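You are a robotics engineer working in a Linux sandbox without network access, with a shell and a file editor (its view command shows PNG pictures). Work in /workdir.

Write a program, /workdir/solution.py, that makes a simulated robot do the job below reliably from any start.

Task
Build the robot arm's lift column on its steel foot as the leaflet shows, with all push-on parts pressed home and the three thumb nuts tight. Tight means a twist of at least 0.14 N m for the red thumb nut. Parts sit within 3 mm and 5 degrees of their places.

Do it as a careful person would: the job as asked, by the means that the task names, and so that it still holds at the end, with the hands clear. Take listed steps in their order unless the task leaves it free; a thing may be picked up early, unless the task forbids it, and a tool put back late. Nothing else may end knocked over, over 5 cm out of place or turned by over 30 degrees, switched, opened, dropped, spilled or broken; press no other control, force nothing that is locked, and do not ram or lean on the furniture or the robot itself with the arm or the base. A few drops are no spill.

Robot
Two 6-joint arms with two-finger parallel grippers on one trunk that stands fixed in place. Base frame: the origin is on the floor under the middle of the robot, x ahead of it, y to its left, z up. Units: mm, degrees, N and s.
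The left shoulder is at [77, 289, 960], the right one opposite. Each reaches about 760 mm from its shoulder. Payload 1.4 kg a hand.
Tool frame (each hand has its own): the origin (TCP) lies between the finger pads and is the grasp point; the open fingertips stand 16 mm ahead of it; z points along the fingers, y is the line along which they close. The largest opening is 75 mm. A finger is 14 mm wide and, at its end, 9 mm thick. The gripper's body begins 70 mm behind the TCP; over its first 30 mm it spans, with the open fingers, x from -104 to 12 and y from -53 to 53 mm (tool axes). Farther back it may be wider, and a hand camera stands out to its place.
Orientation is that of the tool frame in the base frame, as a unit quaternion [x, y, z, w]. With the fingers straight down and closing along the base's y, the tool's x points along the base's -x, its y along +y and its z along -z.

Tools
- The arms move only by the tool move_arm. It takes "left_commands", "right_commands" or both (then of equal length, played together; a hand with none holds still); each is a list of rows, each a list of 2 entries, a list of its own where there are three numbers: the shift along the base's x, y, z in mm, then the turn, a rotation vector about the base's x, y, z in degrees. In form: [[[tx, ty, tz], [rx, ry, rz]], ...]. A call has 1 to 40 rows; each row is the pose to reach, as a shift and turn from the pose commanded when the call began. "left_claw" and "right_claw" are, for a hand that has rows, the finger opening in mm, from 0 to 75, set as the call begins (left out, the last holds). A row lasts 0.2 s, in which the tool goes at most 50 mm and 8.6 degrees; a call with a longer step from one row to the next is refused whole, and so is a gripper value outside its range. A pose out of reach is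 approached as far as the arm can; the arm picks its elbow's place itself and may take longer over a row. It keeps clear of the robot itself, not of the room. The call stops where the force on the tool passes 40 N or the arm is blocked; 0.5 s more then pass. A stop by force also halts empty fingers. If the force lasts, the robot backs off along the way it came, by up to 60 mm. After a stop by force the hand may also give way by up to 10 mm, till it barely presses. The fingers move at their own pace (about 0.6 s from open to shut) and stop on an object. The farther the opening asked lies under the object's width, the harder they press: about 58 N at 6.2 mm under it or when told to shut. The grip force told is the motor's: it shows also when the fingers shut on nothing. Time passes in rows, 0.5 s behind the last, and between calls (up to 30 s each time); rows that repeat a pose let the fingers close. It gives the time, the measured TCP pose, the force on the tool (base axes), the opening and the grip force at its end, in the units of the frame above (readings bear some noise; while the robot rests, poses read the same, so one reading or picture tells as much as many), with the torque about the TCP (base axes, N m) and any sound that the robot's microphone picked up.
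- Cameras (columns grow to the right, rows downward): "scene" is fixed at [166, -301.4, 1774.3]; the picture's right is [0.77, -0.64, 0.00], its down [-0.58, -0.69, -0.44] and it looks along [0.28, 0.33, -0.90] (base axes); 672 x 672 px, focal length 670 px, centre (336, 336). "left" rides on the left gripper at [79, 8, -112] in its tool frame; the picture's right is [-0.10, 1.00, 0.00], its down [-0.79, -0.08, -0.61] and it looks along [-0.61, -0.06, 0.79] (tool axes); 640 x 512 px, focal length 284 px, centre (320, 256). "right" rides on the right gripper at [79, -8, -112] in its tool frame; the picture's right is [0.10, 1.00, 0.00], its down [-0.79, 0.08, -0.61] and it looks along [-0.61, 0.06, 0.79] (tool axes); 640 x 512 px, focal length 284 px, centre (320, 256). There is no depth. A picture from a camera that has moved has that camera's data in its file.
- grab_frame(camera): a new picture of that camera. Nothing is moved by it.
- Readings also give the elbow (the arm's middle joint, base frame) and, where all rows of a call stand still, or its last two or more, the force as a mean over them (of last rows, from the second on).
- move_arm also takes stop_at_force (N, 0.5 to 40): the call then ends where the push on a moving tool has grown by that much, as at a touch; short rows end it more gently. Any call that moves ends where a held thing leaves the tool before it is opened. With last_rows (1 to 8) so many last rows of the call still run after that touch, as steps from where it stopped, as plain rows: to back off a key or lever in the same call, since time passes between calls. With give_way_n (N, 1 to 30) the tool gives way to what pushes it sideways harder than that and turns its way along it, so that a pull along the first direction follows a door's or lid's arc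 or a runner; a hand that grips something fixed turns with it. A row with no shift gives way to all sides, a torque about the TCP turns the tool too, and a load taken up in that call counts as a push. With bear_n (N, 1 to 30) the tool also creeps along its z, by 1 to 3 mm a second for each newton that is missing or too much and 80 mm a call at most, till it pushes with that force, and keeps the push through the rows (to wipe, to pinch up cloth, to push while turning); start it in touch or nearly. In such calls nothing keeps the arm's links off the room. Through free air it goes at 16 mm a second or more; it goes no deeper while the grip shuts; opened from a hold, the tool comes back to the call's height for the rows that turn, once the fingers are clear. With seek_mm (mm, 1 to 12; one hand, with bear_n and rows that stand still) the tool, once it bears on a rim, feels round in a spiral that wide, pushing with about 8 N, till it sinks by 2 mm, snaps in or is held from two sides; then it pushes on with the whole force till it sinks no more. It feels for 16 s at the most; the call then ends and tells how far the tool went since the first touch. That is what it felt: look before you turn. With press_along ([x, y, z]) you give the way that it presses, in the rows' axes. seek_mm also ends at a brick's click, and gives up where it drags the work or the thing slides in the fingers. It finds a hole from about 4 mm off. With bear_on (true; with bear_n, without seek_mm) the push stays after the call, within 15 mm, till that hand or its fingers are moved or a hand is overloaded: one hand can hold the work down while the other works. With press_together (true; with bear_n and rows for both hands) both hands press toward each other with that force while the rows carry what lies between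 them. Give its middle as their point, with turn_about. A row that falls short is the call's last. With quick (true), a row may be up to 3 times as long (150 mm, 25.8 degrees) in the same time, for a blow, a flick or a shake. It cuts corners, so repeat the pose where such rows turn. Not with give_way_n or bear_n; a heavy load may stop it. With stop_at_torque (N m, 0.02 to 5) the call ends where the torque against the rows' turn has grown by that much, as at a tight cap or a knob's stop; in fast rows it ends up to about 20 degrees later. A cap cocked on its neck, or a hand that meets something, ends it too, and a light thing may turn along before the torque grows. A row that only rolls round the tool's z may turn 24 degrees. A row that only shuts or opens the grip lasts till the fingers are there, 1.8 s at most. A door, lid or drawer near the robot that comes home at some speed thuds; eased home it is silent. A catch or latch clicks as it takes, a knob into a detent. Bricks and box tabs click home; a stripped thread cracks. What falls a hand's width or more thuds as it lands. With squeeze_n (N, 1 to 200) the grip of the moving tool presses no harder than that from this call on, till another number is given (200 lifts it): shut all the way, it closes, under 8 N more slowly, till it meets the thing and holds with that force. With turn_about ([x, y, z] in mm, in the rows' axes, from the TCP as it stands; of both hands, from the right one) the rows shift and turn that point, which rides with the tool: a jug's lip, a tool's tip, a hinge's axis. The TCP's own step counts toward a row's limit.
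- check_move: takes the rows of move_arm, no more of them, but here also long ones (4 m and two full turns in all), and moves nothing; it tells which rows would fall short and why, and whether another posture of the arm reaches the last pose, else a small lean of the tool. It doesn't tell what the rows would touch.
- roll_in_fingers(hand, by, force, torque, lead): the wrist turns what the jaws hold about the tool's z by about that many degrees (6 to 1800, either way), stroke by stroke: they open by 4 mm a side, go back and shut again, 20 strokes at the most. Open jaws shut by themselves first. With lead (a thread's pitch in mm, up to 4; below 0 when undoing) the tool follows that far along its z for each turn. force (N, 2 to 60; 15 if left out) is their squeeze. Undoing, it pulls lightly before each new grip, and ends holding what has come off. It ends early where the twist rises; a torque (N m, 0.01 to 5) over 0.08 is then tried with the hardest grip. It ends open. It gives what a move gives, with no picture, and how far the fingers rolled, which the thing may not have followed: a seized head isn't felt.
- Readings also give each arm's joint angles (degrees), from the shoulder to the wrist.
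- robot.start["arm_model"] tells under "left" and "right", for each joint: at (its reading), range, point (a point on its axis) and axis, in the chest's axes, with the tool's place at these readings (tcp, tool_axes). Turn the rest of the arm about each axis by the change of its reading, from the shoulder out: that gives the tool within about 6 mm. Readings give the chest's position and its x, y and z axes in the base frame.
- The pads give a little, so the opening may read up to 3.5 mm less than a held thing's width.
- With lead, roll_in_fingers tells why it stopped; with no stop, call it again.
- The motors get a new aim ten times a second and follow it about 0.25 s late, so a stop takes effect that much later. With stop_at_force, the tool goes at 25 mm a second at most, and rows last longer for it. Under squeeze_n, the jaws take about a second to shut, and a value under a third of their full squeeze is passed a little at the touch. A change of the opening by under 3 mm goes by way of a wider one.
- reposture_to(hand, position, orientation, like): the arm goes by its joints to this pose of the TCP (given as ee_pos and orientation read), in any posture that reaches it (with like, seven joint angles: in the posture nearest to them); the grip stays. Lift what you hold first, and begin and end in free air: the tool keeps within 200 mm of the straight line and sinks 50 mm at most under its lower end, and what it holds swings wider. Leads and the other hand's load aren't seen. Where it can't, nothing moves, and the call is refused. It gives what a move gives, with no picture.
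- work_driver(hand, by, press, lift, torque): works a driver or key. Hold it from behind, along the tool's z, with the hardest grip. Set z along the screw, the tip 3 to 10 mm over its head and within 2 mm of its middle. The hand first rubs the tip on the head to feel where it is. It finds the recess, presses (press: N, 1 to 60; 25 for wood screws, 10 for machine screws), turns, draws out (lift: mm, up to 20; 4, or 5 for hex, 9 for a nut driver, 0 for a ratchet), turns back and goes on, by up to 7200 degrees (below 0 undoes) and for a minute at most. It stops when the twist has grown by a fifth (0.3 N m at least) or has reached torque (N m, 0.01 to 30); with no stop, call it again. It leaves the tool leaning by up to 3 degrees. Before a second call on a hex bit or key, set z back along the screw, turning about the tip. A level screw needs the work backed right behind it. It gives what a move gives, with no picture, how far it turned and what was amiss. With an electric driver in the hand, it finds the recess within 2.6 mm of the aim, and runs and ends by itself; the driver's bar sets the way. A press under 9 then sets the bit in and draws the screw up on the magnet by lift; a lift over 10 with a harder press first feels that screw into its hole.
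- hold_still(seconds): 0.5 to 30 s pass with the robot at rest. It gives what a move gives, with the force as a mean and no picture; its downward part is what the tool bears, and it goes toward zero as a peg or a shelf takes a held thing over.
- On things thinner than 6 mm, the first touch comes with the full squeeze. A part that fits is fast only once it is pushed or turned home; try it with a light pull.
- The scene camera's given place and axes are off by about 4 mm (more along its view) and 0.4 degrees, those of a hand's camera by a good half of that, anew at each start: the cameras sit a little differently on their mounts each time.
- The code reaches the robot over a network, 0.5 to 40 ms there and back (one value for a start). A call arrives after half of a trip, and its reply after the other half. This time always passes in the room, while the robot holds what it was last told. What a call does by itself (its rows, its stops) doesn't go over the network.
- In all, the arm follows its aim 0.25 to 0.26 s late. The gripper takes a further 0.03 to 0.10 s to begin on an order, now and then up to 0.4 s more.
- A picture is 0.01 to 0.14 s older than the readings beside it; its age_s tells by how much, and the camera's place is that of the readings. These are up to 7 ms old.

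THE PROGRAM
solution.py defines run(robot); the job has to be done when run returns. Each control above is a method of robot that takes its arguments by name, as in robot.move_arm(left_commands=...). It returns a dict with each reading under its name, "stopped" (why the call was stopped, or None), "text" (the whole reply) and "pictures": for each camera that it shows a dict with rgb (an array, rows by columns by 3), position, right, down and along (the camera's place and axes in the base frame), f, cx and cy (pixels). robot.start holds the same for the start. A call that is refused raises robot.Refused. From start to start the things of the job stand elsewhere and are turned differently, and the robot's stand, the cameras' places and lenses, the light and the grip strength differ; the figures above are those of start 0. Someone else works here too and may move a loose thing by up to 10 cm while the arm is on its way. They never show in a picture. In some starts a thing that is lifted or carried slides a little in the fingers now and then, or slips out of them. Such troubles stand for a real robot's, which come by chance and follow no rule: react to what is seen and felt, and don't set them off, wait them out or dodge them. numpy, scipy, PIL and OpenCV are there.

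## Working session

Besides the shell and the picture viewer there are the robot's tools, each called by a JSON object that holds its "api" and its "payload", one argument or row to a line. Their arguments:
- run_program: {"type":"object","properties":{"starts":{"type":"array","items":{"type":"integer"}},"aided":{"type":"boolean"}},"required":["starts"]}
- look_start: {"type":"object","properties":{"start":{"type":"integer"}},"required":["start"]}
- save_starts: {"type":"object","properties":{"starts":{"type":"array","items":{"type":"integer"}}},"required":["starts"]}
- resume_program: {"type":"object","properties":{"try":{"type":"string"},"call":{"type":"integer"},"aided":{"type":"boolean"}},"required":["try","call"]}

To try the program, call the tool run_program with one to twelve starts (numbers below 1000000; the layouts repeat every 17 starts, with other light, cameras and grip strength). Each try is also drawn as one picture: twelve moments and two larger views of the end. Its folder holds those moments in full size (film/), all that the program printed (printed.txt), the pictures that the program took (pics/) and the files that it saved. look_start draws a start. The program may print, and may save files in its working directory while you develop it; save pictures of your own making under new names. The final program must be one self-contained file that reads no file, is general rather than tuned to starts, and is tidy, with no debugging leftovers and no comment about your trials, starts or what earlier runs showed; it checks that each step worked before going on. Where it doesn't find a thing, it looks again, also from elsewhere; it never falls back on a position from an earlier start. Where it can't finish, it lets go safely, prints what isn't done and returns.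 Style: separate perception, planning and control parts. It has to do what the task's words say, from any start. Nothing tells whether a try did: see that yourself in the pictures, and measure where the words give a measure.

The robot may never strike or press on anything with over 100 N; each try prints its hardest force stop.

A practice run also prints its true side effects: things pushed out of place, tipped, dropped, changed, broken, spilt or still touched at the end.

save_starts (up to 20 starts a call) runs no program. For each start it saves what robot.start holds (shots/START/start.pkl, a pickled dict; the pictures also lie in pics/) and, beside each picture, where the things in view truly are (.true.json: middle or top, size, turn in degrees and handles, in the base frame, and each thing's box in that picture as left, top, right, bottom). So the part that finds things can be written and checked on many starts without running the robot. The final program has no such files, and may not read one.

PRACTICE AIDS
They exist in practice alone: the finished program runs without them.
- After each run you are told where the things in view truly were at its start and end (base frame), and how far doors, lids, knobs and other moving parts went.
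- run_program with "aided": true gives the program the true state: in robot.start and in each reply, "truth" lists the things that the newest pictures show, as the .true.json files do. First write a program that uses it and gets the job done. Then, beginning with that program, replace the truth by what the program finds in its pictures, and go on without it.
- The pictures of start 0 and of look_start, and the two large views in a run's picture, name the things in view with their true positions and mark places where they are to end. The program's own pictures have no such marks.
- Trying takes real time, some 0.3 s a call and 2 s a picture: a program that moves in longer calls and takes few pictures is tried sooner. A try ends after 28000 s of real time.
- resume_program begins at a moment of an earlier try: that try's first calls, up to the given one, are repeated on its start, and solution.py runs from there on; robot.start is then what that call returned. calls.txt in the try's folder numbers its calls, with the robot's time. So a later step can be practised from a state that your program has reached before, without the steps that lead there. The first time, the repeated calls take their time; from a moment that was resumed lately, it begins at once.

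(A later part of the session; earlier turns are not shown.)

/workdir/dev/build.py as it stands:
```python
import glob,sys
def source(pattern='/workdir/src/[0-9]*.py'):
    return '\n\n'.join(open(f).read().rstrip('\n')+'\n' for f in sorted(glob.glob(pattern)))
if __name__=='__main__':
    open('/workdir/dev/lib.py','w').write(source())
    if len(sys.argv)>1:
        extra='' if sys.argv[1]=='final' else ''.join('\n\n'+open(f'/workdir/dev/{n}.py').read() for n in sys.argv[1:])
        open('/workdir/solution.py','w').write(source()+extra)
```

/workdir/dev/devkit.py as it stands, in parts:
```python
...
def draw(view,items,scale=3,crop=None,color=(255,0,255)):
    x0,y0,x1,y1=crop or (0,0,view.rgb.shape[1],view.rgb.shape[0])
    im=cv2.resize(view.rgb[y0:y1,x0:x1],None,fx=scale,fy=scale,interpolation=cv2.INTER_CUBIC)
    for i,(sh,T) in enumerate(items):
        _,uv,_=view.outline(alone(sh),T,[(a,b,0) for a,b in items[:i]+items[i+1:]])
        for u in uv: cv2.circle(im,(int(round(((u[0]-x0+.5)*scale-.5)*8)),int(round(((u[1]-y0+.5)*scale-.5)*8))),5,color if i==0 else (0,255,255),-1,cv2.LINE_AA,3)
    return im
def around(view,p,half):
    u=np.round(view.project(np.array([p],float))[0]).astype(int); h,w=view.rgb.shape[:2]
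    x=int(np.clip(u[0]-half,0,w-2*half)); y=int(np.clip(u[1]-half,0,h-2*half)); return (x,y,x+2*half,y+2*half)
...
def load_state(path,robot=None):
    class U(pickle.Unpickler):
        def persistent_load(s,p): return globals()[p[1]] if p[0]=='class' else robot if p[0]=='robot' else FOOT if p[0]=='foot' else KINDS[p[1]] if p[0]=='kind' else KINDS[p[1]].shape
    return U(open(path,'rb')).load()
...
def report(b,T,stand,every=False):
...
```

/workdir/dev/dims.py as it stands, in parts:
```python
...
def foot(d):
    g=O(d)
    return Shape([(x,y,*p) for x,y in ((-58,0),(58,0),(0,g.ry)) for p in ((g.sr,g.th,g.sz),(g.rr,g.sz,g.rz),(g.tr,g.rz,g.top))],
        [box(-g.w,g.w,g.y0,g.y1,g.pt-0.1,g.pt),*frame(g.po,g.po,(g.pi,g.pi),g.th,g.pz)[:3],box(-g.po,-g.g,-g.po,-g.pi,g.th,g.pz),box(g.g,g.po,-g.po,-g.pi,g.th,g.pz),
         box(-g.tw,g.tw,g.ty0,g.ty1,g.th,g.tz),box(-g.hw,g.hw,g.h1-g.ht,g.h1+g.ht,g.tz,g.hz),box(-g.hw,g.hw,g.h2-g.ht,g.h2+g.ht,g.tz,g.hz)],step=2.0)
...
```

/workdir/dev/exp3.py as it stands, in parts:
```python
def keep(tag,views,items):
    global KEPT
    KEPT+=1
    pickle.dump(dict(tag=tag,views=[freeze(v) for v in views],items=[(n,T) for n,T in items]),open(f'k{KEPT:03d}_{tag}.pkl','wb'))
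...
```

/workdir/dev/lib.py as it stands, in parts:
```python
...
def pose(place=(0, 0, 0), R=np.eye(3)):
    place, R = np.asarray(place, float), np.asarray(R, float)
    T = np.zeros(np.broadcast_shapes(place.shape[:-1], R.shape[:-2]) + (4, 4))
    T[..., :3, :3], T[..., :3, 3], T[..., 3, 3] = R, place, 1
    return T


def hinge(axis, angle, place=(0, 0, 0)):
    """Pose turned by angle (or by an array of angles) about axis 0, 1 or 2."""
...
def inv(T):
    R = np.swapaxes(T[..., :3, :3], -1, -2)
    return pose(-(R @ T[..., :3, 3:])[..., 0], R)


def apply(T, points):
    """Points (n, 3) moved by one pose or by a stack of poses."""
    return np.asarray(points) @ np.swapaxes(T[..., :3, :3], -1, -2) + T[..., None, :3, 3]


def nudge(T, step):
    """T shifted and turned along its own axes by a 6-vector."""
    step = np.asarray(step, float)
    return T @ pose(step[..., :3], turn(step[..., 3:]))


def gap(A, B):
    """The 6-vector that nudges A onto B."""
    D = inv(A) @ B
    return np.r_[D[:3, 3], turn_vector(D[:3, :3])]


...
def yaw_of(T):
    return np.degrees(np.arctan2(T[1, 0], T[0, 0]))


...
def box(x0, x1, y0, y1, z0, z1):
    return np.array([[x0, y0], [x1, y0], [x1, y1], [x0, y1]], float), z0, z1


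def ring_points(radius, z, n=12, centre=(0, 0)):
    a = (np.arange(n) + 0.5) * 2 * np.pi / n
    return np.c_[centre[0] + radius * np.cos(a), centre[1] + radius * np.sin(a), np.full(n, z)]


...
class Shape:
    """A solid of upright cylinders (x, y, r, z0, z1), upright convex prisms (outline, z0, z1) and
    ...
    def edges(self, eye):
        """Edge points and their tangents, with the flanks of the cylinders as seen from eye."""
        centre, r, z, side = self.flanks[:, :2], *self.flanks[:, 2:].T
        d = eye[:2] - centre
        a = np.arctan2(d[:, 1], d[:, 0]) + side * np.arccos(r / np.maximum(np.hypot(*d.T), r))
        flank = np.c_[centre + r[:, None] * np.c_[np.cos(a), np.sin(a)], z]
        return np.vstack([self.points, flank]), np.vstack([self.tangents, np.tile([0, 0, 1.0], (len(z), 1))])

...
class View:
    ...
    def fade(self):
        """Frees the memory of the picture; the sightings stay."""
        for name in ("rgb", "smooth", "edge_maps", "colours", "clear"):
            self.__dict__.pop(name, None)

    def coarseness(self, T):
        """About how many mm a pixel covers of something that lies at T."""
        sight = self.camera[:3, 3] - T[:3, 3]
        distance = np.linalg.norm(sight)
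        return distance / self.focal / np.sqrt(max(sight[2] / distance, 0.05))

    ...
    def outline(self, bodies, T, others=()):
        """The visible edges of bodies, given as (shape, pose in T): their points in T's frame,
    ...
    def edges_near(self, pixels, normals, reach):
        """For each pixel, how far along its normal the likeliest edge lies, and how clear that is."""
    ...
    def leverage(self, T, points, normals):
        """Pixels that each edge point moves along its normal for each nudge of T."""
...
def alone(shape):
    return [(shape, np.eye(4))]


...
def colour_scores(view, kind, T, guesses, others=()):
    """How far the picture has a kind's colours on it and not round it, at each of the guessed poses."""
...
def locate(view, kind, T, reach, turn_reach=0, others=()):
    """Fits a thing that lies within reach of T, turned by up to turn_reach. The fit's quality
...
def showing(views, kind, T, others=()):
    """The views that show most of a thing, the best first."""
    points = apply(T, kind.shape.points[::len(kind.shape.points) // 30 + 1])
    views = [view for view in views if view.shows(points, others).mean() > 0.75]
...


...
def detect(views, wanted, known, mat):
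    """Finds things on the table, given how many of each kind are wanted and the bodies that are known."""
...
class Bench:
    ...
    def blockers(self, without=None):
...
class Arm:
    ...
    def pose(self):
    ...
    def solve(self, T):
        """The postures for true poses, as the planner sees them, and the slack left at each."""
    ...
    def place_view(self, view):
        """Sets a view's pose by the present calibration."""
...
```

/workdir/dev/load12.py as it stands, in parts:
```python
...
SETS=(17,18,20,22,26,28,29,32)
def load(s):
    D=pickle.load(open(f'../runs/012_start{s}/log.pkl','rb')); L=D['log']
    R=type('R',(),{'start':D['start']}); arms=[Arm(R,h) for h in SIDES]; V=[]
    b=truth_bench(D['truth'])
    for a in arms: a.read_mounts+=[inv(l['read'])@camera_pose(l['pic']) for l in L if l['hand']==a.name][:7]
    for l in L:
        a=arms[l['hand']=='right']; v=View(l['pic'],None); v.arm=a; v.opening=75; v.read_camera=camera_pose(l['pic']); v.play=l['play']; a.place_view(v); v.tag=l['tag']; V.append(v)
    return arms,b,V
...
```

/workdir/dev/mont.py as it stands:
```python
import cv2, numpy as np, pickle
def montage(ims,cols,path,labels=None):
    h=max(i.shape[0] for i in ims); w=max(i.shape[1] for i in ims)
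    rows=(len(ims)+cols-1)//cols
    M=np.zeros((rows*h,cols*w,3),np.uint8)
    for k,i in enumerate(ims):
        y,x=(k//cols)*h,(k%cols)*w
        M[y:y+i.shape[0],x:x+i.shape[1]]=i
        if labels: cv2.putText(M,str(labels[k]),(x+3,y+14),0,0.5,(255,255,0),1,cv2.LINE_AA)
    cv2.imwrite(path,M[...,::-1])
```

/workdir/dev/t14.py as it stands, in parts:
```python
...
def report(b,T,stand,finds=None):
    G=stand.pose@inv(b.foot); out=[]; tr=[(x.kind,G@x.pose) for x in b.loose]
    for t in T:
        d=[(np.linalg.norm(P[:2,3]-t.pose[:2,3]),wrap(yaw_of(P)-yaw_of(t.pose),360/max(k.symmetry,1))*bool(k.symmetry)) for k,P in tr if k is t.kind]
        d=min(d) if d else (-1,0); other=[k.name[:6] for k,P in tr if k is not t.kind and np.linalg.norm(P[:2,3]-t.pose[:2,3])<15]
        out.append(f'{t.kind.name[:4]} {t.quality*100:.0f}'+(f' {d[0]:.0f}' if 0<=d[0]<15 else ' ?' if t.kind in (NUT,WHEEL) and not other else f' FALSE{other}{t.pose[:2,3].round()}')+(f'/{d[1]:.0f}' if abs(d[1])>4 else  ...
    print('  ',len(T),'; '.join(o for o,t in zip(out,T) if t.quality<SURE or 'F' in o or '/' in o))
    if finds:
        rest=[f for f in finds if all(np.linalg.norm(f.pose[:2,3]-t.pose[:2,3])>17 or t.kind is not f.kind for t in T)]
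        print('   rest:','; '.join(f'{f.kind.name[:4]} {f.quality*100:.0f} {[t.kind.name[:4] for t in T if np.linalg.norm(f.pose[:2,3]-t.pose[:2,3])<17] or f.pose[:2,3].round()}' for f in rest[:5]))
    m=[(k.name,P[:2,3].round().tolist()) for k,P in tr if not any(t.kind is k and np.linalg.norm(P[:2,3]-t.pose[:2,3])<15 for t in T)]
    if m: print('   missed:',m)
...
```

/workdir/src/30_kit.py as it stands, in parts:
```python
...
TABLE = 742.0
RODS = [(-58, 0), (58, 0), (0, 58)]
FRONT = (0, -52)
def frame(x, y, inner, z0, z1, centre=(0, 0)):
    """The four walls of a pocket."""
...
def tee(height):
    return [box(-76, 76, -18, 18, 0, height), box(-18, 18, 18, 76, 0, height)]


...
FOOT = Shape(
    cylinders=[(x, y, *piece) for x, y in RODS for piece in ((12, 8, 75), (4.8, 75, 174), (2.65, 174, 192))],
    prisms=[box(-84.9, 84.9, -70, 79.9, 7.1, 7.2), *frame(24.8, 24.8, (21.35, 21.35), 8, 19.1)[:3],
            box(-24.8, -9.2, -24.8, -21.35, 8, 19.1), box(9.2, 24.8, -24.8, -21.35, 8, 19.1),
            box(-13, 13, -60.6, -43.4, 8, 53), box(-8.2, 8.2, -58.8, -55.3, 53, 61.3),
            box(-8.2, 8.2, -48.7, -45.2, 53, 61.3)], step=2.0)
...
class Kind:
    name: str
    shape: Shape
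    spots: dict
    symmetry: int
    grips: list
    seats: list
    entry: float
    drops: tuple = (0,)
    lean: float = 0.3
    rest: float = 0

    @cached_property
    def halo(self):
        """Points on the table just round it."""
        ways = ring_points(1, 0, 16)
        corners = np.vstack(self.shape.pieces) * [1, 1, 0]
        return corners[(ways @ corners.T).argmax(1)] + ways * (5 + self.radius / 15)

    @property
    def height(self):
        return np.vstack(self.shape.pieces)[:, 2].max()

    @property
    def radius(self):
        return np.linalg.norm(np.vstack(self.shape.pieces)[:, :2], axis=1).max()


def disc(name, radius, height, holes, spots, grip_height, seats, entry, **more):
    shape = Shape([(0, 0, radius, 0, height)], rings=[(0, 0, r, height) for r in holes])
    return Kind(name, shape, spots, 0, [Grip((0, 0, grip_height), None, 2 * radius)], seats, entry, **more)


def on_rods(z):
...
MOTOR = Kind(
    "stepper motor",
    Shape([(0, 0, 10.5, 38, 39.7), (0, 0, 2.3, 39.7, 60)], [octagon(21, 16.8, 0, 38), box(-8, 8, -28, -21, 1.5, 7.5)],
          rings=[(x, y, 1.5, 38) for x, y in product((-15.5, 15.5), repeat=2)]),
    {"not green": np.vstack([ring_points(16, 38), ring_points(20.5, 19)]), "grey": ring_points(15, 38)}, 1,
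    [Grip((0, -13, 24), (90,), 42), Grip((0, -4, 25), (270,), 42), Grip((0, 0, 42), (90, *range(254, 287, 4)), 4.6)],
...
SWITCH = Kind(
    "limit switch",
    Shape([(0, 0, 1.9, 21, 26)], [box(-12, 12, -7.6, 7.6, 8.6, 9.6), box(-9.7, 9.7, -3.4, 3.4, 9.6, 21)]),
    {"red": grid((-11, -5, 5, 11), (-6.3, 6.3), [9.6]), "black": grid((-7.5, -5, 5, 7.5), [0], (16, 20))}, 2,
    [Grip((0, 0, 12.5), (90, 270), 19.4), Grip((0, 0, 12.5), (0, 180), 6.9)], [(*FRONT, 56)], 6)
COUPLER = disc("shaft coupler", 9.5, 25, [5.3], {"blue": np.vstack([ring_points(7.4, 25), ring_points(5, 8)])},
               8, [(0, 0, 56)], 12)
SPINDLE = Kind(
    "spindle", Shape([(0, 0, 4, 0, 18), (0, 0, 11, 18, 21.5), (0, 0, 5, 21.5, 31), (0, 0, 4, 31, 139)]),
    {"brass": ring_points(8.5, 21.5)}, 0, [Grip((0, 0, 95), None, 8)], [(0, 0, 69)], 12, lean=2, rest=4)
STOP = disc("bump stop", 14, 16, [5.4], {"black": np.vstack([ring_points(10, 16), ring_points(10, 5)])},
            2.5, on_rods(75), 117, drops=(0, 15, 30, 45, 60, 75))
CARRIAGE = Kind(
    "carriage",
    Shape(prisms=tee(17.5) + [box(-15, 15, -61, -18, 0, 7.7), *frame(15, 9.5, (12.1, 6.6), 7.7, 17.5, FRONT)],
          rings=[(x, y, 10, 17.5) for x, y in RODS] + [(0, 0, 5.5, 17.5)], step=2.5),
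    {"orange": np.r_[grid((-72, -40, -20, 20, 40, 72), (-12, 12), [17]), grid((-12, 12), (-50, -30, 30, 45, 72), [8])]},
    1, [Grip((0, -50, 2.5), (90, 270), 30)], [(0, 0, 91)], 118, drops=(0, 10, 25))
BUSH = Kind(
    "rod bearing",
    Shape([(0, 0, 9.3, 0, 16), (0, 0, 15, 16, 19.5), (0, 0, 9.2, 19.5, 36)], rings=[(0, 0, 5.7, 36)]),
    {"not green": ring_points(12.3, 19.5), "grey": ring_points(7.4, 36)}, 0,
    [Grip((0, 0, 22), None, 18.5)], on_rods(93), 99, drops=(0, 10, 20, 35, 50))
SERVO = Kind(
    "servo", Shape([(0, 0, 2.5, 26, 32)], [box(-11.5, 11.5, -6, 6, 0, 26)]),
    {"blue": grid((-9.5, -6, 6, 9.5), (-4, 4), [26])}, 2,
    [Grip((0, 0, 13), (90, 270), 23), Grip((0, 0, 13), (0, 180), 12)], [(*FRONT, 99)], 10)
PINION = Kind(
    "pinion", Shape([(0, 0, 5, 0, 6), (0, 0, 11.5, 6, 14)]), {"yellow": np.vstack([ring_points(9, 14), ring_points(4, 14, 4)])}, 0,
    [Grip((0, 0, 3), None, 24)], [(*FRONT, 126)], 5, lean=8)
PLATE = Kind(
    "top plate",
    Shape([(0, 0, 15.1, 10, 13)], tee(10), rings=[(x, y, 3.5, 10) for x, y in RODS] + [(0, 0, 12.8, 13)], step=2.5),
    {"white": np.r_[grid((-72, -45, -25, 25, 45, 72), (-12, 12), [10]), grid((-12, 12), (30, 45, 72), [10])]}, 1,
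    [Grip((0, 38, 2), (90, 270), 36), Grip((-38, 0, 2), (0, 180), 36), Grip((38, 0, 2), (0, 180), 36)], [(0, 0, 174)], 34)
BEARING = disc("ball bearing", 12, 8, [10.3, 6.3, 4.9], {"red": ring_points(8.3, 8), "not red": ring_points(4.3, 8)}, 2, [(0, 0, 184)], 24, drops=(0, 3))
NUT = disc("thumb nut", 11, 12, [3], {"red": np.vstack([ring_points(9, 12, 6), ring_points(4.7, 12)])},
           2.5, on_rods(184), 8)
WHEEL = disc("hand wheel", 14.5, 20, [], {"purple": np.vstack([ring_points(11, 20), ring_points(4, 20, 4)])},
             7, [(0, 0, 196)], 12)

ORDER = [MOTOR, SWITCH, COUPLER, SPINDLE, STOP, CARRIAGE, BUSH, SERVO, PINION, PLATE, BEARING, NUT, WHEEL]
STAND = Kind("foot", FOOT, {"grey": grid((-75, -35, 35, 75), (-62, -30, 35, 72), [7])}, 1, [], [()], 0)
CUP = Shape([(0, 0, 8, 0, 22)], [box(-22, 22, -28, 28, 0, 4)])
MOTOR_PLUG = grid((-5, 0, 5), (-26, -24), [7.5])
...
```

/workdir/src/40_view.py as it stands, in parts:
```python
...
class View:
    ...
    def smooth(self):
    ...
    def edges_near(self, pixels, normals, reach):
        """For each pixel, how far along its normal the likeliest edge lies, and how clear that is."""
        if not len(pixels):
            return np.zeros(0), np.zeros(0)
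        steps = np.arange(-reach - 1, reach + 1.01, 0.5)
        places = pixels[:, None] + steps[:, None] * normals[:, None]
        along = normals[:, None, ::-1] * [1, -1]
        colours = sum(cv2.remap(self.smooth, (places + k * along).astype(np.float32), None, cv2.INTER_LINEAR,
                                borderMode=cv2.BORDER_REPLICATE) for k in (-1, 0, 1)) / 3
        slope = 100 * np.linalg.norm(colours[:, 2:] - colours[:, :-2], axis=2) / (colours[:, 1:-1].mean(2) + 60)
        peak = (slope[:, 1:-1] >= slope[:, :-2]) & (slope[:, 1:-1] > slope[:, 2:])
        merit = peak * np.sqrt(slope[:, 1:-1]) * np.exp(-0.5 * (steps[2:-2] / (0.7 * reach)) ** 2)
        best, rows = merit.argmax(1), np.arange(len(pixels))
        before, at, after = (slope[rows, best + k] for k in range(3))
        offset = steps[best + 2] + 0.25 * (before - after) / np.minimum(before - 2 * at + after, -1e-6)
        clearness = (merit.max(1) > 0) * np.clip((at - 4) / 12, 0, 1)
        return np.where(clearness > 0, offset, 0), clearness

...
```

```bash
cd /workdir/dev; cat dims.py | head -50; sed -i "s#def load(s):#def load(s,run='012'):#; s#runs/012_start#runs/{run}_start#" load12.py; cat > t16.py <<'EOF'
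from load12 import *
def load13(s,run='013'):
    arms,b,V=load(s,run); S,_=load_state(f'../runs/{run}_start{s}/state0.pkl')
    for a,o in zip(arms,S.hands.arms): a.errors=o.errors
    for v in V: v.arm.place_view(v)
    G=S.bench.foot@inv(b.foot); b.stand.pose=S.bench.foot; b.mat=S.bench.mat; b.fixtures=S.bench.fixtures
    for t in b.loose: t.pose=G@t.pose
    b.loose+=[t for t in S.bench.loose if not any(np.linalg.norm(t.pose[:2,3]-o.pose[:2,3])<12 for o in b.loose)]
    return arms,b,V
if __name__=='__main__':
  ims=[];lab=[]
  for s,kinds in ((35,(BUSH,WHEEL,SPINDLE,BEARING)),(39,(BUSH,MOTOR,SWITCH))):
    arms,b,V=load13(s)
    for t in b.loose:
        if t.kind in kinds:
            o=b.blockers(t); out=[]
            for i,v in enumerate(showing(V,t.kind,t.pose,o)[:4]):
                f=locate(v,t.kind,t.pose,8,4,o); c=colour_scores(v,t.kind,f.pose,f.pose[None],o)[0]; out.append(f'{v.coarseness(t.pose):.2f}: e{f.quality**2/c:.2f} c{c:.2f}')
                if i<1 or i<2 and t.kind is not BUSH:
                    half=40 if t.kind is not SPINDLE else 80
                    ims.append(draw(v,[(t.kind.shape,f.pose)],120/half,around(v,f.pose[:3,3]+[0,0,t.kind.height/2.5],half))); lab.append(t.kind.name)
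            print(s,t.kind.name,t.pose[:2,3].round(),out)
  montage(ims,6,'../tmp/a.png',lab)
EOF
python t16.py
```

```text
from load6 import *
def fitdims(build,dims,free,obs,sched=(2,2,1.5,1.5),spread=(30,30,30,10,10,10),dprior=0.3):
    """obs: [view,T,others]"""
    dims=dict(dims); S=np.diag(1/np.array(spread,float)**2)
    for reach in sched:
        sh=build(dims); alts=[]
        for k in free:
            for e in (0.003,-0.003):
                a=build({**dims,k:dims[k]+e})
                if len(a.points)==len(sh.points) and len(a.flanks)==len(sh.flanks): break
            else: a,e=sh,1
            alts.append((a,e))
        H=np.eye(len(free))*dprior; g=np.zeros(len(free)); keep=[]
        for o in obs:
            v,T,others=o; P,uv,n=v.outline(alone(sh),T,others); d,w=v.edges_near(uv,n,reach); J=v.leverage(T,P,n)
            eye=apply(inv(T),[v.camera[:3,3]])[0]; A0=sh.edges(eye)[0]
            from scipy.spatial import cKDTree
            idx=cKDTree(A0).query(P)[1]
            K=np.array([((a.edges(eye)[0][idx]-P)*J[:,:3]).sum(1)/e for a,e in alts]).reshape(len(alts),len(P)).T
            W=w/(1+(d/(0.4*reach))**2)
            A=np.linalg.inv(J.T@(W[:,None]*J)+S); B=J.T@(W[:,None]*K); b=J.T@(W*d)
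            H+=K.T@(W[:,None]*K)-B.T@A@B; g+=K.T@(W*d)-B.T@A@b; keep.append((A,B,b,(w*(abs(d)<.8)).mean()))
        x=np.linalg.solve(H,g)
        for k,dx in zip(free,x): dims[k]+=dx
        for o,(A,B,b,_) in zip(obs,keep): o[1]=nudge(o[1],A@(b-B@x))
    print({k:round(float(v),2) for k,v in dims.items()},'q',np.round(np.mean([k[3] for k in keep]),3))
    return dims
def O(d): return type('o',(),d)
def foot(d):
    g=O(d)
    return Shape([(x,y,*p) for x,y in ((-58,0),(58,0),(0,g.ry)) for p in ((g.sr,g.th,g.sz),(g.rr,g.sz,g.rz),(g.tr,g.rz,g.top))],
        [box(-g.w,g.w,g.y0,g.y1,g.pt-0.1,g.pt),*frame(g.po,g.po,(g.pi,g.pi),g.th,g.pz)[:3],box(-g.po,-g.g,-g.po,-g.pi,g.th,g.pz),box(g.g,g.po,-g.po,-g.pi,g.th,g.pz),
         box(-g.tw,g.tw,g.ty0,g.ty1,g.th,g.tz),box(-g.hw,g.hw,g.h1-g.ht,g.h1+g.ht,g.tz,g.hz),box(-g.hw,g.hw,g.h2-g.ht,g.h2+g.ht,g.tz,g.hz)],step=2.0)
if __name__=='__main__':
    FD={'ry':58,'pt':8,'w':84.8,'y1':79.3,'top':191.2,'y0':-70,'th':8.0,'sr':12,'sz':74.3,'rr':4.85,'rz':173.5,'tr':2.65,'pi':21.4,'po':24.8,'pz':18.5,'g':9.1,'tw':12.8,'ty0':-60.7,'ty1':-43.4,'tz':52.2,'hw':8.5,'h1':-56.9,'h2':-46.8,'ht':1.8,'hz':60.6}
    D=pickle.load(open('../tmp/sight6.pkl','rb'))
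    for s in (5,11,3,0):
        arms,ft,V=load(s); obs=[]
        for v,r in zip(V,D[s][1]):
            if np.linalg.norm(r['seen'][:3,3])<390 and r['quality']>0.55: obs.append([v,v.camera@r['seen'],()])
        obs=obs[::len(obs)//20+1]; print(s,len(obs))
        d=fitdims(foot,FD,[k for k in FD if k not in('sz',)],obs,sched=(2,2,2,1.5,1.5,1.5))
        if s==3:
            from mont import montage
            ims=[]
            for v,T,_ in sorted(obs,key=lambda o:np.linalg.norm(o[0].camera[:3,3]-o[1][:3,3]))[:2]:
                u=v.project([[0,0,70]],T)[0].astype(int); x0,y0=max(u[0]-120,0),max(u[1]-130,0)
                ims.append(draw(v,[(foot(d),T)],4,(x0,y0,x0+240,y0+240))[::-1,::-1])
            montage(ims,2,'../tmp/a.png')
35 ball bearing [ 440. -202.] ['0.76: e0.51 c0.99', '0.76: e0.44 c1.00', '0.82: e0.41 c1.00', '1.11: e0.46 c0.48']
35 rod bearing [ 333. -188.] ['0.77: e0.62 c0.94', '0.85: e0.64 c0.95', '0.94: e0.31 c0.89', '0.96: e0.36 c0.92']
35 rod bearing [ 314. -306.] ['0.77: e0.45 c0.72', '0.82: e0.60 c0.78', '0.93: e0.55 c0.83', '1.40: e0.76 c0.77']
35 rod bearing [ 245. -298.] ['0.80: e0.57 c0.91', '1.35: e0.86 c0.86', '1.60: e0.57 c0.86', '1.78: e0.32 c0.88']
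35 spindle [495. -46.] ['0.89: e0.44 c1.00', '0.90: e0.47 c0.91', '0.92: e0.49 c1.00', '0.92: e0.49 c1.00']
35 hand wheel [ 628. -273.] ['0.88: e0.29 c0.96', '0.95: e0.44 c1.00', '0.96: e0.46 c0.96', '1.05: e0.49 c0.99']
39 stepper motor [ 418. -286.] ['0.73: e0.74 c0.70', '0.77: e0.63 c1.00', '0.77: e0.65 c0.96', '0.90: e0.50 c0.92']
39 rod bearing [365.  50.] ['0.75: e0.58 c0.92', '0.85: e0.94 c1.00', '1.35: e0.35 c0.93', '1.40: e0.61 c0.68']
39 rod bearing [ 552. -343.] ['0.71: e0.35 c0.90', '1.09: e0.31 c0.91', '1.23: e0.32 c0.86', '1.45: e0.33 c0.91']
39 rod bearing [ 468. -344.] ['0.82: e0.42 c0.92', '0.84: e0.44 c0.91', '0.91: e0.43 c0.89', '1.05: e0.27 c0.94']
39 limit switch [ 358. -285.] ['0.73: e0.80 c1.00', '0.76: e0.79 c1.00', '0.77: e0.86 c0.83', '0.83: e0.82 c0.99']
```

View /workdir/tmp/a.png

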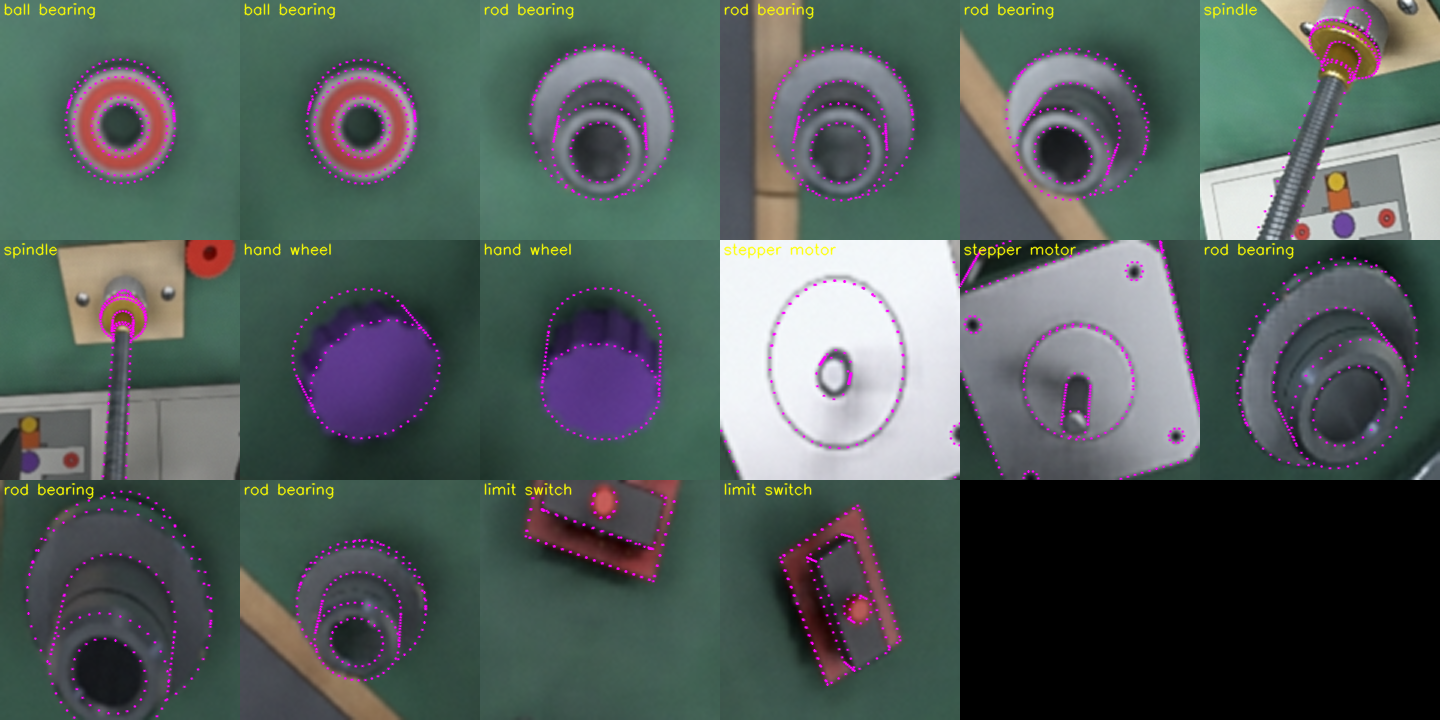

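```bash
cd /workdir/dev; cat > t17.py <<'EOF'
from t16 import *
import collections
sizes={}
best=collections.defaultdict(list)
for s in (34,37,43,35,39):
    arms,b,V=load13(s)
    for t in pickle.load(open(f'../runs/013_start{s}/log.pkl','rb'))['truth']: sizes[t['name']]=t.get('size')
    for t in b.loose:
        if t.kind in (WHEEL,PINION,BUSH,SERVO,SPINDLE,COUPLER,STOP,NUT):
            for v in showing(V,t.kind,t.pose,b.blockers(t)):
                d=v.camera[:3,3]-t.pose[:3,3]; el=np.degrees(np.arcsin(d[2]/np.linalg.norm(d)))
                if el<42:
                    depth=(t.pose[:3,3]-v.camera[:3,3])@v.camera[:3,2]
                    best[t.kind.name].append((depth*(1+el/60)*(1 if s in(34,37,43) else 1.3),draw(v,[],5,around(v,t.pose[:3,3]+[0,0,min(t.kind.height/2,15)],24))[::-1,::-1].copy(),f'{s} {el:.0f}'))
    for v in V: v.fade()
print(sizes)
ims=[];lab=[]
for k,L in best.items():
    L.sort(key=lambda x:x[0]); L=(L*3)[:3]; ims+=[x[1] for x in L]; lab+=[x[2] for x in L]
montage(ims,6,'../tmp/a.png',lab)
EOF
python t17.py
```

```text
{'column foot': [170.0, 150.0, 192.0], 'stepper motor': [42.0, 49.0, 60.0], 'orange carriage': [152.0, 138.0, 18.0], 'blue micro servo': [23.0, 12.0, 32.0], 'white top plate': [152.0, 94.0, 14.0], 'red-sealed ball bearing': [24.0, 23.0, 8.0], 'black bump stop': [28.0, 27.0, 16.0], 'flanged rod bearing': [30.0, 29.0, 36.0], 'blue shaft coupler': [19.0, 19.0, 25.0], 'threaded spindle': [22.0, 22.0, 139.0], 'limit switch module': [24.0, 15.0, 26.0], 'yellow pinion': [24.0, 24.0, 14.0], 'purple hand wheel': [30.0, 30.0, 20.0], 'red thumb nut': [22.0, 21.0, 12.0]}
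```

View /workdir/tmp/a.png

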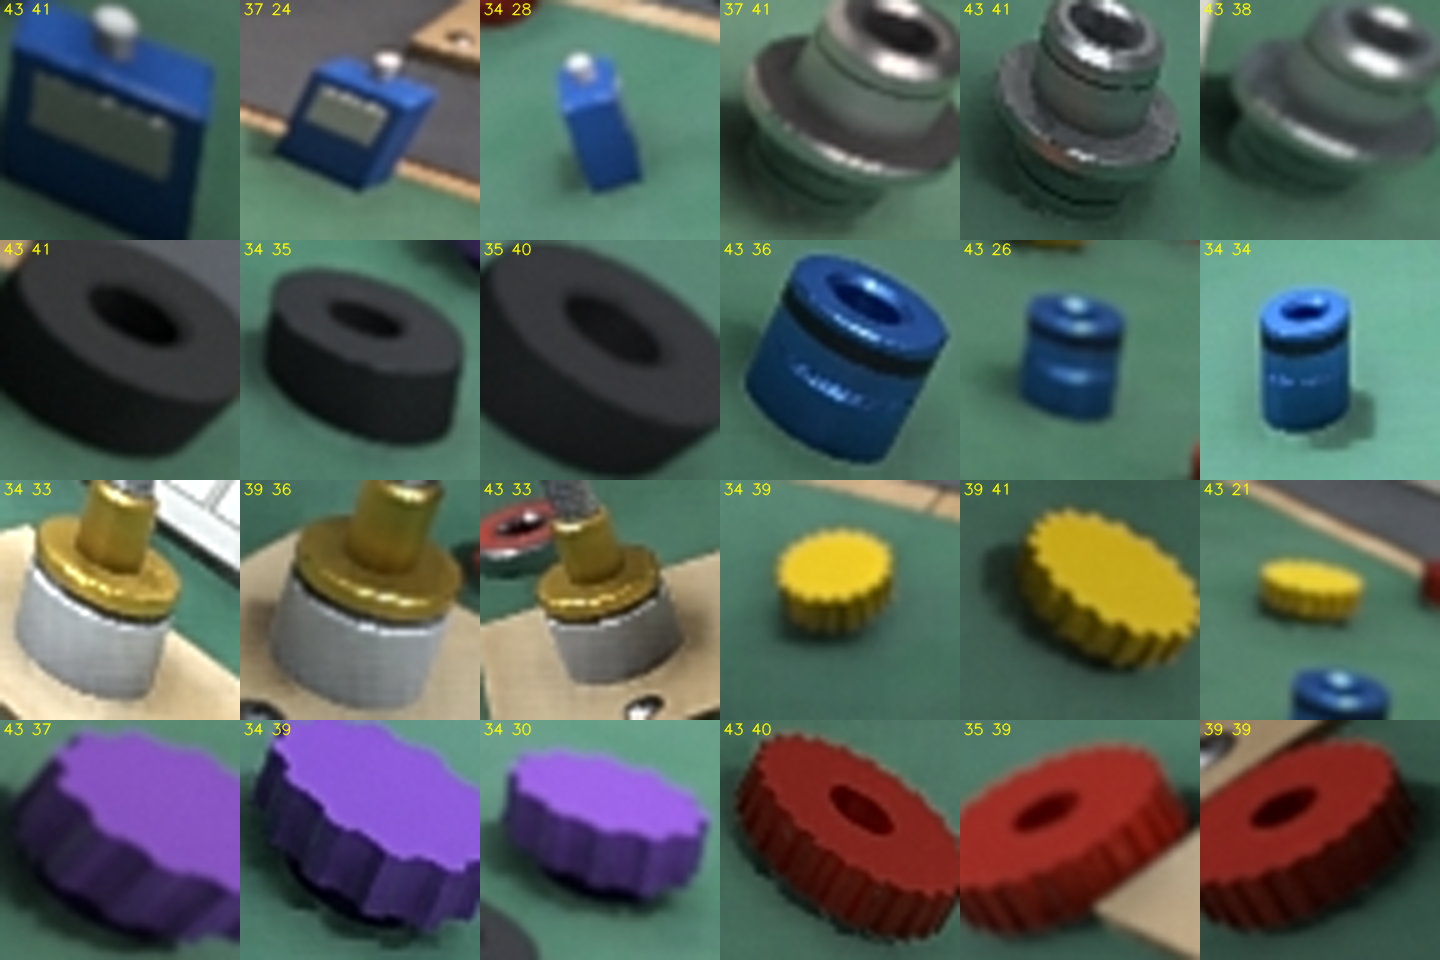

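```bash
cd /workdir/dev; cat > dims2.py <<'EOF'
from t16 import *
from scipy.spatial import cKDTree
def fitdims(build,dims,free,obs,sched=(3,2,2,1.5,1.5),spread=(3,3,.6,.3,.3,3),dprior=1.0):
    dims=dict(dims); S=np.diag(1/np.array(spread,float)**2); P0=[o[1] for o in obs]
    for reach in sched:
        sh=build(O(dims)); alts=[]
        for k in free:
            for e in (0.003,-0.003):
                a=build(O({**dims,k:dims[k]+e}))
                if len(a.points)==len(sh.points) and len(a.flanks)==len(sh.flanks): break
            else: a,e=sh,1
            alts.append((a,e))
        H=np.eye(len(free))*dprior; g=np.zeros(len(free)); keep=[]
        for o,p0 in zip(obs,P0):
            v,T,others=o; P,uv,n=v.outline(alone(sh),T,others); d,w=v.edges_near(uv,n,reach); J=v.leverage(T,P,n)
            eye=apply(inv(T),[v.camera[:3,3]])[0]; A0=sh.edges(eye)[0]; idx=cKDTree(A0).query(P)[1]
            K=np.array([((a.edges(eye)[0][idx]-P)*J[:,:3]).sum(1)/e for a,e in alts]).reshape(len(alts),len(P)).T
            W=w/(1+(d/(0.4*reach))**2)
            A=np.linalg.inv(J.T@(W[:,None]*J)+S); B=J.T@(W[:,None]*K); b=J.T@(W*d)+S@gap(T,p0)
            H+=K.T@(W[:,None]*K)-B.T@A@B; g+=K.T@(W*d)-B.T@A@b; keep.append((A,B,b,(w*(abs(d)<.8)).mean()))
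        x=np.linalg.solve(H,g)
        for k,dx in zip(free,x): dims[k]+=dx
        for o,(A,B,b,_) in zip(obs,keep): o[1]=nudge(o[1],A@(b-B@x))
    sd=np.sqrt(np.diag(np.linalg.inv(H)))
    print('  ',' '.join(f'{k}={dims[k]:.1f}'+('?' if s>.4 else '') for k,s in zip(free,sd)),'q',np.round(np.mean([k[3] for k in keep]),2),'n',len(obs),'dz',np.mean([gap(p,o[1])[2] for o,p in zip(obs,P0)]).round(1))
    return dims
def O(d): return type('o',(),d)
def tee2(g,h): return [box(-g.l,g.l,-g.w,g.w,0,h),box(-g.w,g.w,g.w,g.l2,0,h)]
M={WHEEL:(lambda g:Shape([(0,0,g.hr,0,g.hz),(0,0,g.r,g.hz,20)]),dict(hr=9,hz=8,r=14.3)),
 NUT:(lambda g:Shape([(0,0,g.hr,0,g.hz),(0,0,g.r,g.hz,12)],rings=[(0,0,g.i,12)]),dict(hr=7,hz=3,r=10.7,i=3)),
 PINION:(lambda g:Shape([(0,0,g.hr,0,g.hz),(0,0,g.r,g.hz,14)]),dict(hr=5,hz=6,r=11.3)),
 BUSH:(lambda g:Shape([(0,0,g.a,0,g.z0),(0,0,g.f,g.z0,g.z1),(0,0,g.b,g.z1,g.h)],rings=[(0,0,g.i,g.h)]),dict(a=9.3,z0=16,f=14.8,z1=19.5,b=9.2,h=35.5,i=5.7)),
 BEARING:(lambda g:Shape([(0,0,g.r,0,8)],rings=[(0,0,r,8) for r in (g.a,g.b,g.c)]),dict(r=11.7,a=10,b=6.3,c=4.7)),
 STOP:(lambda g:Shape([(0,0,g.r,0,g.h)],rings=[(0,0,g.i,g.h)]),dict(r=13.8,h=16,i=5.4)),
 COUPLER:(lambda g:Shape([(0,0,g.r,0,g.h)],rings=[(0,0,g.i,g.h)]),dict(r=9.5,h=25,i=5)),
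 SERVO:(lambda g:Shape([(g.x,0,g.r,g.h,g.t)],[box(-g.a,g.a,-g.b,g.b,0,g.h)]),dict(x=0,r=2.4,h=26,t=31.5,a=11.4,b=6)),
 SPINDLE:(lambda g:Shape([(0,0,g.c,0,g.z0),(0,0,g.f,g.z0,g.z1),(0,0,g.n,g.z1,g.z2),(0,0,g.r,g.z2,g.h)]),dict(c=10.5,z0=17,f=11,z1=21,n=5,z2=31,r=3.9,h=139)),
 CARRIAGE:(lambda g:Shape(prisms=tee2(g,g.h)+[box(-g.t,g.t,g.y0,-g.w,0,g.th),*frame(g.t,g.py,(g.ix,g.iy),g.th,g.ph,(0,g.cy))],rings=[(x,y,g.r,g.h) for x,y in RODS]+[(0,0,g.c,g.h)],step=2.5),dict(l=76,w=18,l2=76,h=17.5,t=15,y0=-61,th=7.7,py=9.5,ix=12.1,iy=6.6,ph=17.5,cy=-52,r=10,c=5.5)),
 PLATE:(lambda g:Shape([(0,0,g.b,g.h,g.bh)],tee2(g,g.h),rings=[(x,y,g.r,g.h) for x,y in RODS]+[(0,0,g.i,g.bh)],step=2.5),dict(l=76,w=18,l2=76,h=10,b=15.1,bh=13.5,r=3.5,i=12.5))}
if __name__=='__main__':
  for group in ((34,43),(37,35)):
    obs={k:[] for k in M}
    for s in group:
        arms,b,V=load13(s); V=V[:26]
        for t in b.loose:
            if t.kind in M:
                o=b.blockers(t)
                for v in showing(V,t.kind,t.pose,o)[:10]:
                    if v.coarseness(t.pose)<1.6:
                        f=locate(v,t.kind,t.pose,7,4,o)
                        if f.quality>.55: obs[t.kind].append([v,hinge(2,yaw_of(f.pose),(*f.pose[:2,3],TABLE+t.kind.rest)),o])
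    print(group)
    for k,(build,d) in M.items(): print(k.name,end=''); fitdims(build,d,list(d),obs[k],spread=(3,3,.6,*[max(k.lean/2,.3)]*2,3 if k.symmetry else .01))
EOF
python dims2.py
```

```text
(34, 43)
hand wheel   hr=8.4 hz=8.4 r=14.4 q 0.64 n 16 dz -0.0
thumb nut   hr=7.1? hz=3.0? r=10.6 i=2.7 q 0.89 n 24 dz -0.0
pinion   hr=4.9? hz=7.0 r=11.7 q 0.77 n 8 dz -0.0
rod bearing   a=9.1 z0=15.6 f=15.0 z1=18.2 b=9.4 h=33.7 i=5.3 q 0.63 n 28 dz 0.0
ball bearing   r=11.5 a=9.5 b=6.4 c=4.2 q 0.75 n 9 dz -0.0
bump stop   r=13.9 h=14.2 i=5.1 q 0.94 n 19 dz 0.0
shaft coupler   r=9.3 h=24.3 i=5.1 q 0.87 n 10 dz 0.0
servo   x=0.0 r=2.4 h=24.6 t=30.4 a=11.4 b=5.9 q 0.75 n 7 dz 0.0
spindle   c=10.5 z0=17.8 f=10.8 z1=21.7 n=4.9 z2=35.0 r=3.7 h=139.1 q 0.6 n 12 dz -0.0
carriage   l=76.5 w=18.5 l2=76.6 h=16.3 t=15.3 y0=-61.8 th=6.0 py=9.5 ix=12.1 iy=6.8 ph=16.0 cy=-52.5 r=9.3 c=4.8 q 0.86 n 3 dz 0.2
top plate   l=76.7 w=18.4 l2=76.5 h=8.9 b=14.9 bh=11.1? r=3.0 i=13.2 q 0.79 n 2 dz 0.3
(37, 35)
hand wheel   hr=8.4 hz=8.3 r=14.5 q 0.63 n 4 dz -0.0
thumb nut   hr=6.3? hz=3.0? r=10.8 i=2.7 q 0.83 n 19 dz -0.0
pinion   hr=5.0? hz=7.4 r=11.8 q 0.83 n 10 dz -0.0
rod bearing   a=9.1 z0=17.6 f=15.0 z1=18.3 b=9.3 h=34.8 i=5.3 q 0.67 n 20 dz 0.0
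ball bearing   r=11.3 a=9.6 b=6.2 c=4.3 q 0.72 n 5 dz -0.0
bump stop   r=13.9 h=13.9 i=5.2 q 0.9 n 28 dz 0.0
shaft coupler   r=9.3 h=23.8 i=4.8 q 0.85 n 9 dz 0.0
servo   x=-0.0 r=2.5 h=24.6 t=30.4 a=11.4 b=6.0 q 0.71 n 4 dz 0.0
spindle   c=10.5 z0=17.1? f=10.8 z1=21.1 n=4.8 z2=34.2 r=3.6 h=138.8 q 0.61 n 12 dz 0.0
carriage   l=76.4 w=18.3 l2=76.4 h=15.9? t=15.2 y0=-61.4? th=5.3? py=9.8 ix=12.3 iy=7.4 ph=14.8? cy=-52.5 r=9.5 c=5.0 q 0.86 n 2 dz 0.2
top plate   l=76.7 w=18.5 l2=76.9 h=8.3? b=14.1 bh=9.4? r=2.8 i=13.7 q 0.77 n 2 dz 0.0
```

```bash
cd /workdir; python - <<'EOF'
p='src/30_kit.py'; s=open(p).read()
def rep(a,b):
    global s
    assert a in s,a
    s=s.replace(a,b)
rep('''def disc(name, radius, height, holes, spots, grip_height, seats, entry, **more):
    shape = Shape([(0, 0, radius, 0, height)], rings=[(0, 0, r, height) for r in holes])
''','''def disc(name, radius, height, holes, spots, grip_height, seats, entry, hub=(0, 0), **more):
    """A round part, which may stand on a hub (radius, height)."""
    cylinders = [(0, 0, radius, hub[1], height)] + [(0, 0, hub[0], 0, hub[1])] * (hub[1] > 0)
    shape = Shape(cylinders, rings=[(0, 0, r, height) for r in holes])
''')
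rep('disc("shaft coupler", 9.5, 25, [5.3]','disc("shaft coupler", 9.35, 25, [5]')
rep('(0, 0, 11, 18, 21.5), (0, 0, 5, 21.5, 31), (0, 0, 4, 31, 139)','(0, 0, 10.8, 18, 22), (0, 0, 4.9, 22, 35), (0, 0, 3.75, 35, 139)')
rep('ring_points(8.5, 21.5)','ring_points(8, 22)')
rep('disc("bump stop", 14, 16, [5.4]','disc("bump stop", 13.9, 15.5, [5.2]')
rep('ring_points(10, 16), ring_points(10, 5)','ring_points(10, 15.5), ring_points(13.5, 8)')
rep('box(-76, 76, -18, 18, 0, height), box(-18, 18, 18, 76, 0, height)','box(-76.3, 76.3, -18.2, 18.2, 0, height), box(-18.2, 18.2, 18.2, 76.3, 0, height)')
rep('box(-15, 15, -61, -18, 0, 7.7), *frame(15, 9.5, (12.1, 6.6), 7.7, 17.5, FRONT)','box(-15.1, 15.1, -61.6, -18.2, 0, 7.7), *frame(15.1, 9.6, (12.1, 6.7), 7.7, 17.5, FRONT)')
rep('[(x, y, 10, 17.5) for x, y in RODS] + [(0, 0, 5.5, 17.5)]','[(x, y, 9.5, 17.5) for x, y in RODS] + [(0, 0, 5, 17.5)]')
rep('(0, 0, 9.3, 0, 16), (0, 0, 15, 16, 19.5), (0, 0, 9.2, 19.5, 36)], rings=[(0, 0, 5.7, 36)]','(0, 0, 9.2, 0, 16.5), (0, 0, 15, 16.5, 19.3), (0, 0, 9.3, 19.3, 35.5)], rings=[(0, 0, 5.3, 35.5)]')
rep('ring_points(12.3, 19.5), "grey": ring_points(7.4, 36)','ring_points(12.3, 19.3), "grey": ring_points(7.4, 35.5)')
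rep('(0, 0, 2.5, 26, 32)], [box(-11.5, 11.5, -6, 6, 0, 26)]','(0, 0, 2.4, 26, 31.7)], [box(-11.4, 11.4, -6, 6, 0, 26)]')
a=s.index('PINION = Kind('); b=s.index('PLATE = Kind(')
s=s[:a]+'''PINION = disc("pinion", 11.7, 14, [], {"yellow": np.vstack([ring_points(9, 14), ring_points(4, 14, 4)])},
              4, [(*FRONT, 126)], 5, hub=(5, 7.5), lean=8)
'''+s[b:]
rep('[(x, y, 3.5, 10) for x, y in RODS]','[(x, y, 3, 10) for x, y in RODS]')
rep('disc("ball bearing", 12, 8, [10.3, 6.3, 4.9], {"red": ring_points(8.3, 8), "not red": ring_points(4.3, 8)}, 2,','disc("ball bearing", 11.5, 8, [9.6, 6.3, 4.2], {"red": ring_points(8, 8), "not red": ring_points(4.3, 8)},\n               2,')
rep('disc("thumb nut", 11, 12, [3]','disc("thumb nut", 10.7, 12, [2.7]')
rep('2.5, on_rods(184), 8)','2.5, on_rods(184), 8, hub=(6.5, 3))')
rep('7, [(0, 0, 196)], 12)','8, [(0, 0, 196)], 12, hub=(8.4, 9))')
rep('CUP = Shape([(0, 0, 8, 0, 22)]','CUP = Shape([(0, 0, 10.5, 4, 21)]')
open(p,'w').write(s)
p='src/40_view.py'; s=open(p).read()
rep('''    @cached_property
    def edge_maps(self):''','''    @cached_property
    def grain(self):
        """The slope of colour that the camera's noise makes on a plain face."""
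        slopes = np.linalg.norm(self.smooth[1::3, ::3] - self.smooth[:-1:3, ::3], axis=2)
        return np.percentile(100 * slopes / (self.smooth[1::3, ::3].mean(2) + 60), 40)

    @cached_property
    def edge_maps(self):''')
rep("np.clip((at - 4) / 12, 0, 1)","np.clip((at - 1.5 - self.grain) / (5 + 3 * self.grain), 0, 1)")
open(p,'w').write(s)
EOF
cd dev; python build.py; cat > t18.py <<'EOF'
from t16 import *
for s in map(int,sys.argv[1:]):
    arms,b,V=load13(s); V=V[:26]; print(s,'grain',[np.round(np.mean([v.grain for v in V if v.arm is a][:4]),2) for a in arms])
    for n in (10,26):
        t0=time.time(); T=detect(V[:n],{k:len(k.seats) for k in ORDER},[(FOOT,b.foot)]+b.fixtures,b.mat); report(b,T,b.stand)
        print('    rest:','; '.join([f'{f.kind.name[:4]} {f.quality*100:.0f} {[t.kind.name[:4] for t in T if np.linalg.norm(f.pose[:2,3]-t.pose[:2,3])<17] or f.pose[:2,3].round()}' for f in detect.finds if all(np.linalg.norm(f.pose[:2,3]-t.pose[:2,3])>17 or t.kind is not f.kind for t in T)][:6]))
EOF
(python t18.py 35 34 > ../tmp/o1.txt 2>&1 &  python t18.py 39 43 37 > ../tmp/o2.txt 2>&1; wait); cat ../tmp/o1.txt ../tmp/o2.txt
```

```text
35 grain [np.float32(0.5), np.float32(0.51)]
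   17 rod  75 2; rod  45 FALSE[][442. 169.]; ball 64 1 | err [1.  2.3]
   missed: [('rod bearing', [314.0, -306.0]), ('rod bearing', [245.0, -298.0]), ('spindle', [495.0, -46.0])]
    rest: thum 82 ['ball']; serv 73 ['shaf']; spin 50 ['pini']; ball 46 ['limi']
   16  | err [0.9 2.3]
   missed: [('rod bearing', [314.0, -306.0]), ('rod bearing', [245.0, -298.0]), ('spindle', [495.0, -46.0])]
    rest: spin 60 ['pini']; serv 57 ['shaf']; thum 50 [210. 382.]; thum 45 ['ball']
34 grain [np.float32(0.53), np.float32(0.57)]
   17 rod  64 1 | err [1.6 3.2]
   missed: [('rod bearing', [334.0, 22.0]), ('spindle', [601.0, -44.0])]
    rest: thum 62 ['ball']; serv 59 ['shaf']; spin 58 ['pini']; thum 54 ['limi']; ball 47 ['limi']
   18 bump 70 1; rod  45 FALSE[][574. 201.] | err [1.9 3.9]
   missed: [('rod bearing', [334.0, 22.0]), ('spindle', [601.0, -44.0])]
    rest: serv 59 ['shaf']; thum 50 ['ball']; spin 48 ['pini']
39 grain [np.float32(0.55), np.float32(0.57)]
   16 step 66 2; limi 72 2; rod  75 2; ball 74 1 | err [1.8 3.8]
   missed: [('rod bearing', [552.0, -343.0]), ('rod bearing', [468.0, -344.0]), ('spindle', [542.0, -95.0])]
    rest: thum 70 ['ball']; serv 67 ['shaf']; spin 59 ['pini']; thum 53 ['limi']; rod  52 ['step']; ball 49 ['limi']
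   16 step 64 1; rod  47 FALSE[][480. 119.]; hand 69 1 | err [1.8 3. ]
   missed: [('ball bearing', [468.0, -195.0]), ('rod bearing', [552.0, -343.0]), ('rod bearing', [468.0, -344.0]), ('spindle', [542.0, -95.0])]
    rest: serv 61 ['shaf']; spin 61 ['pini']; bump 57 [ 556. -343.]; bump 52 [ 471. -349.]; thum 50 [ 467. -196.]
43 grain [np.float32(0.54), np.float32(0.53)]
   18 top  68 1; ball 74 1 | err [0.7 2.8]
   missed: [('spindle', [479.0, 111.0]), ('stepper motor', [483.0, 296.0])]
    rest: thum 72 ['ball']; serv 61 ['shaf']; spin 58 ['pini']; thum 54 ['limi']; ball 49 ['limi']; rod  47 [513. 251.]
   18 step 75 1; rod  74 0; hand 75 2 | err [1.3 2.6]
   missed: [('spindle', [479.0, 111.0]), ('stepper motor', [483.0, 296.0])]
    rest: spin 52 ['pini']; serv 50 ['shaf']; thum 47 ['ball']
37 grain [np.float32(0.51), np.float32(0.5)]
   18 limi 66 2; rod  66 1; ball 71 1 | err [1.3 2.2]
   missed: [('spindle', [435.0, -46.0])]
    rest: thum 72 ['ball']; serv 60 ['shaf']; thum 54 [181. 243.]; spin 53 ['pini']; thum 49 [291. 267.]
   18  | err [0.9 3. ]
   missed: [('spindle', [435.0, -46.0])]
    rest: thum 61 ['ball']; thum 59 [180. 243.]; spin 58 ['pini']; serv 56 ['shaf']
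```

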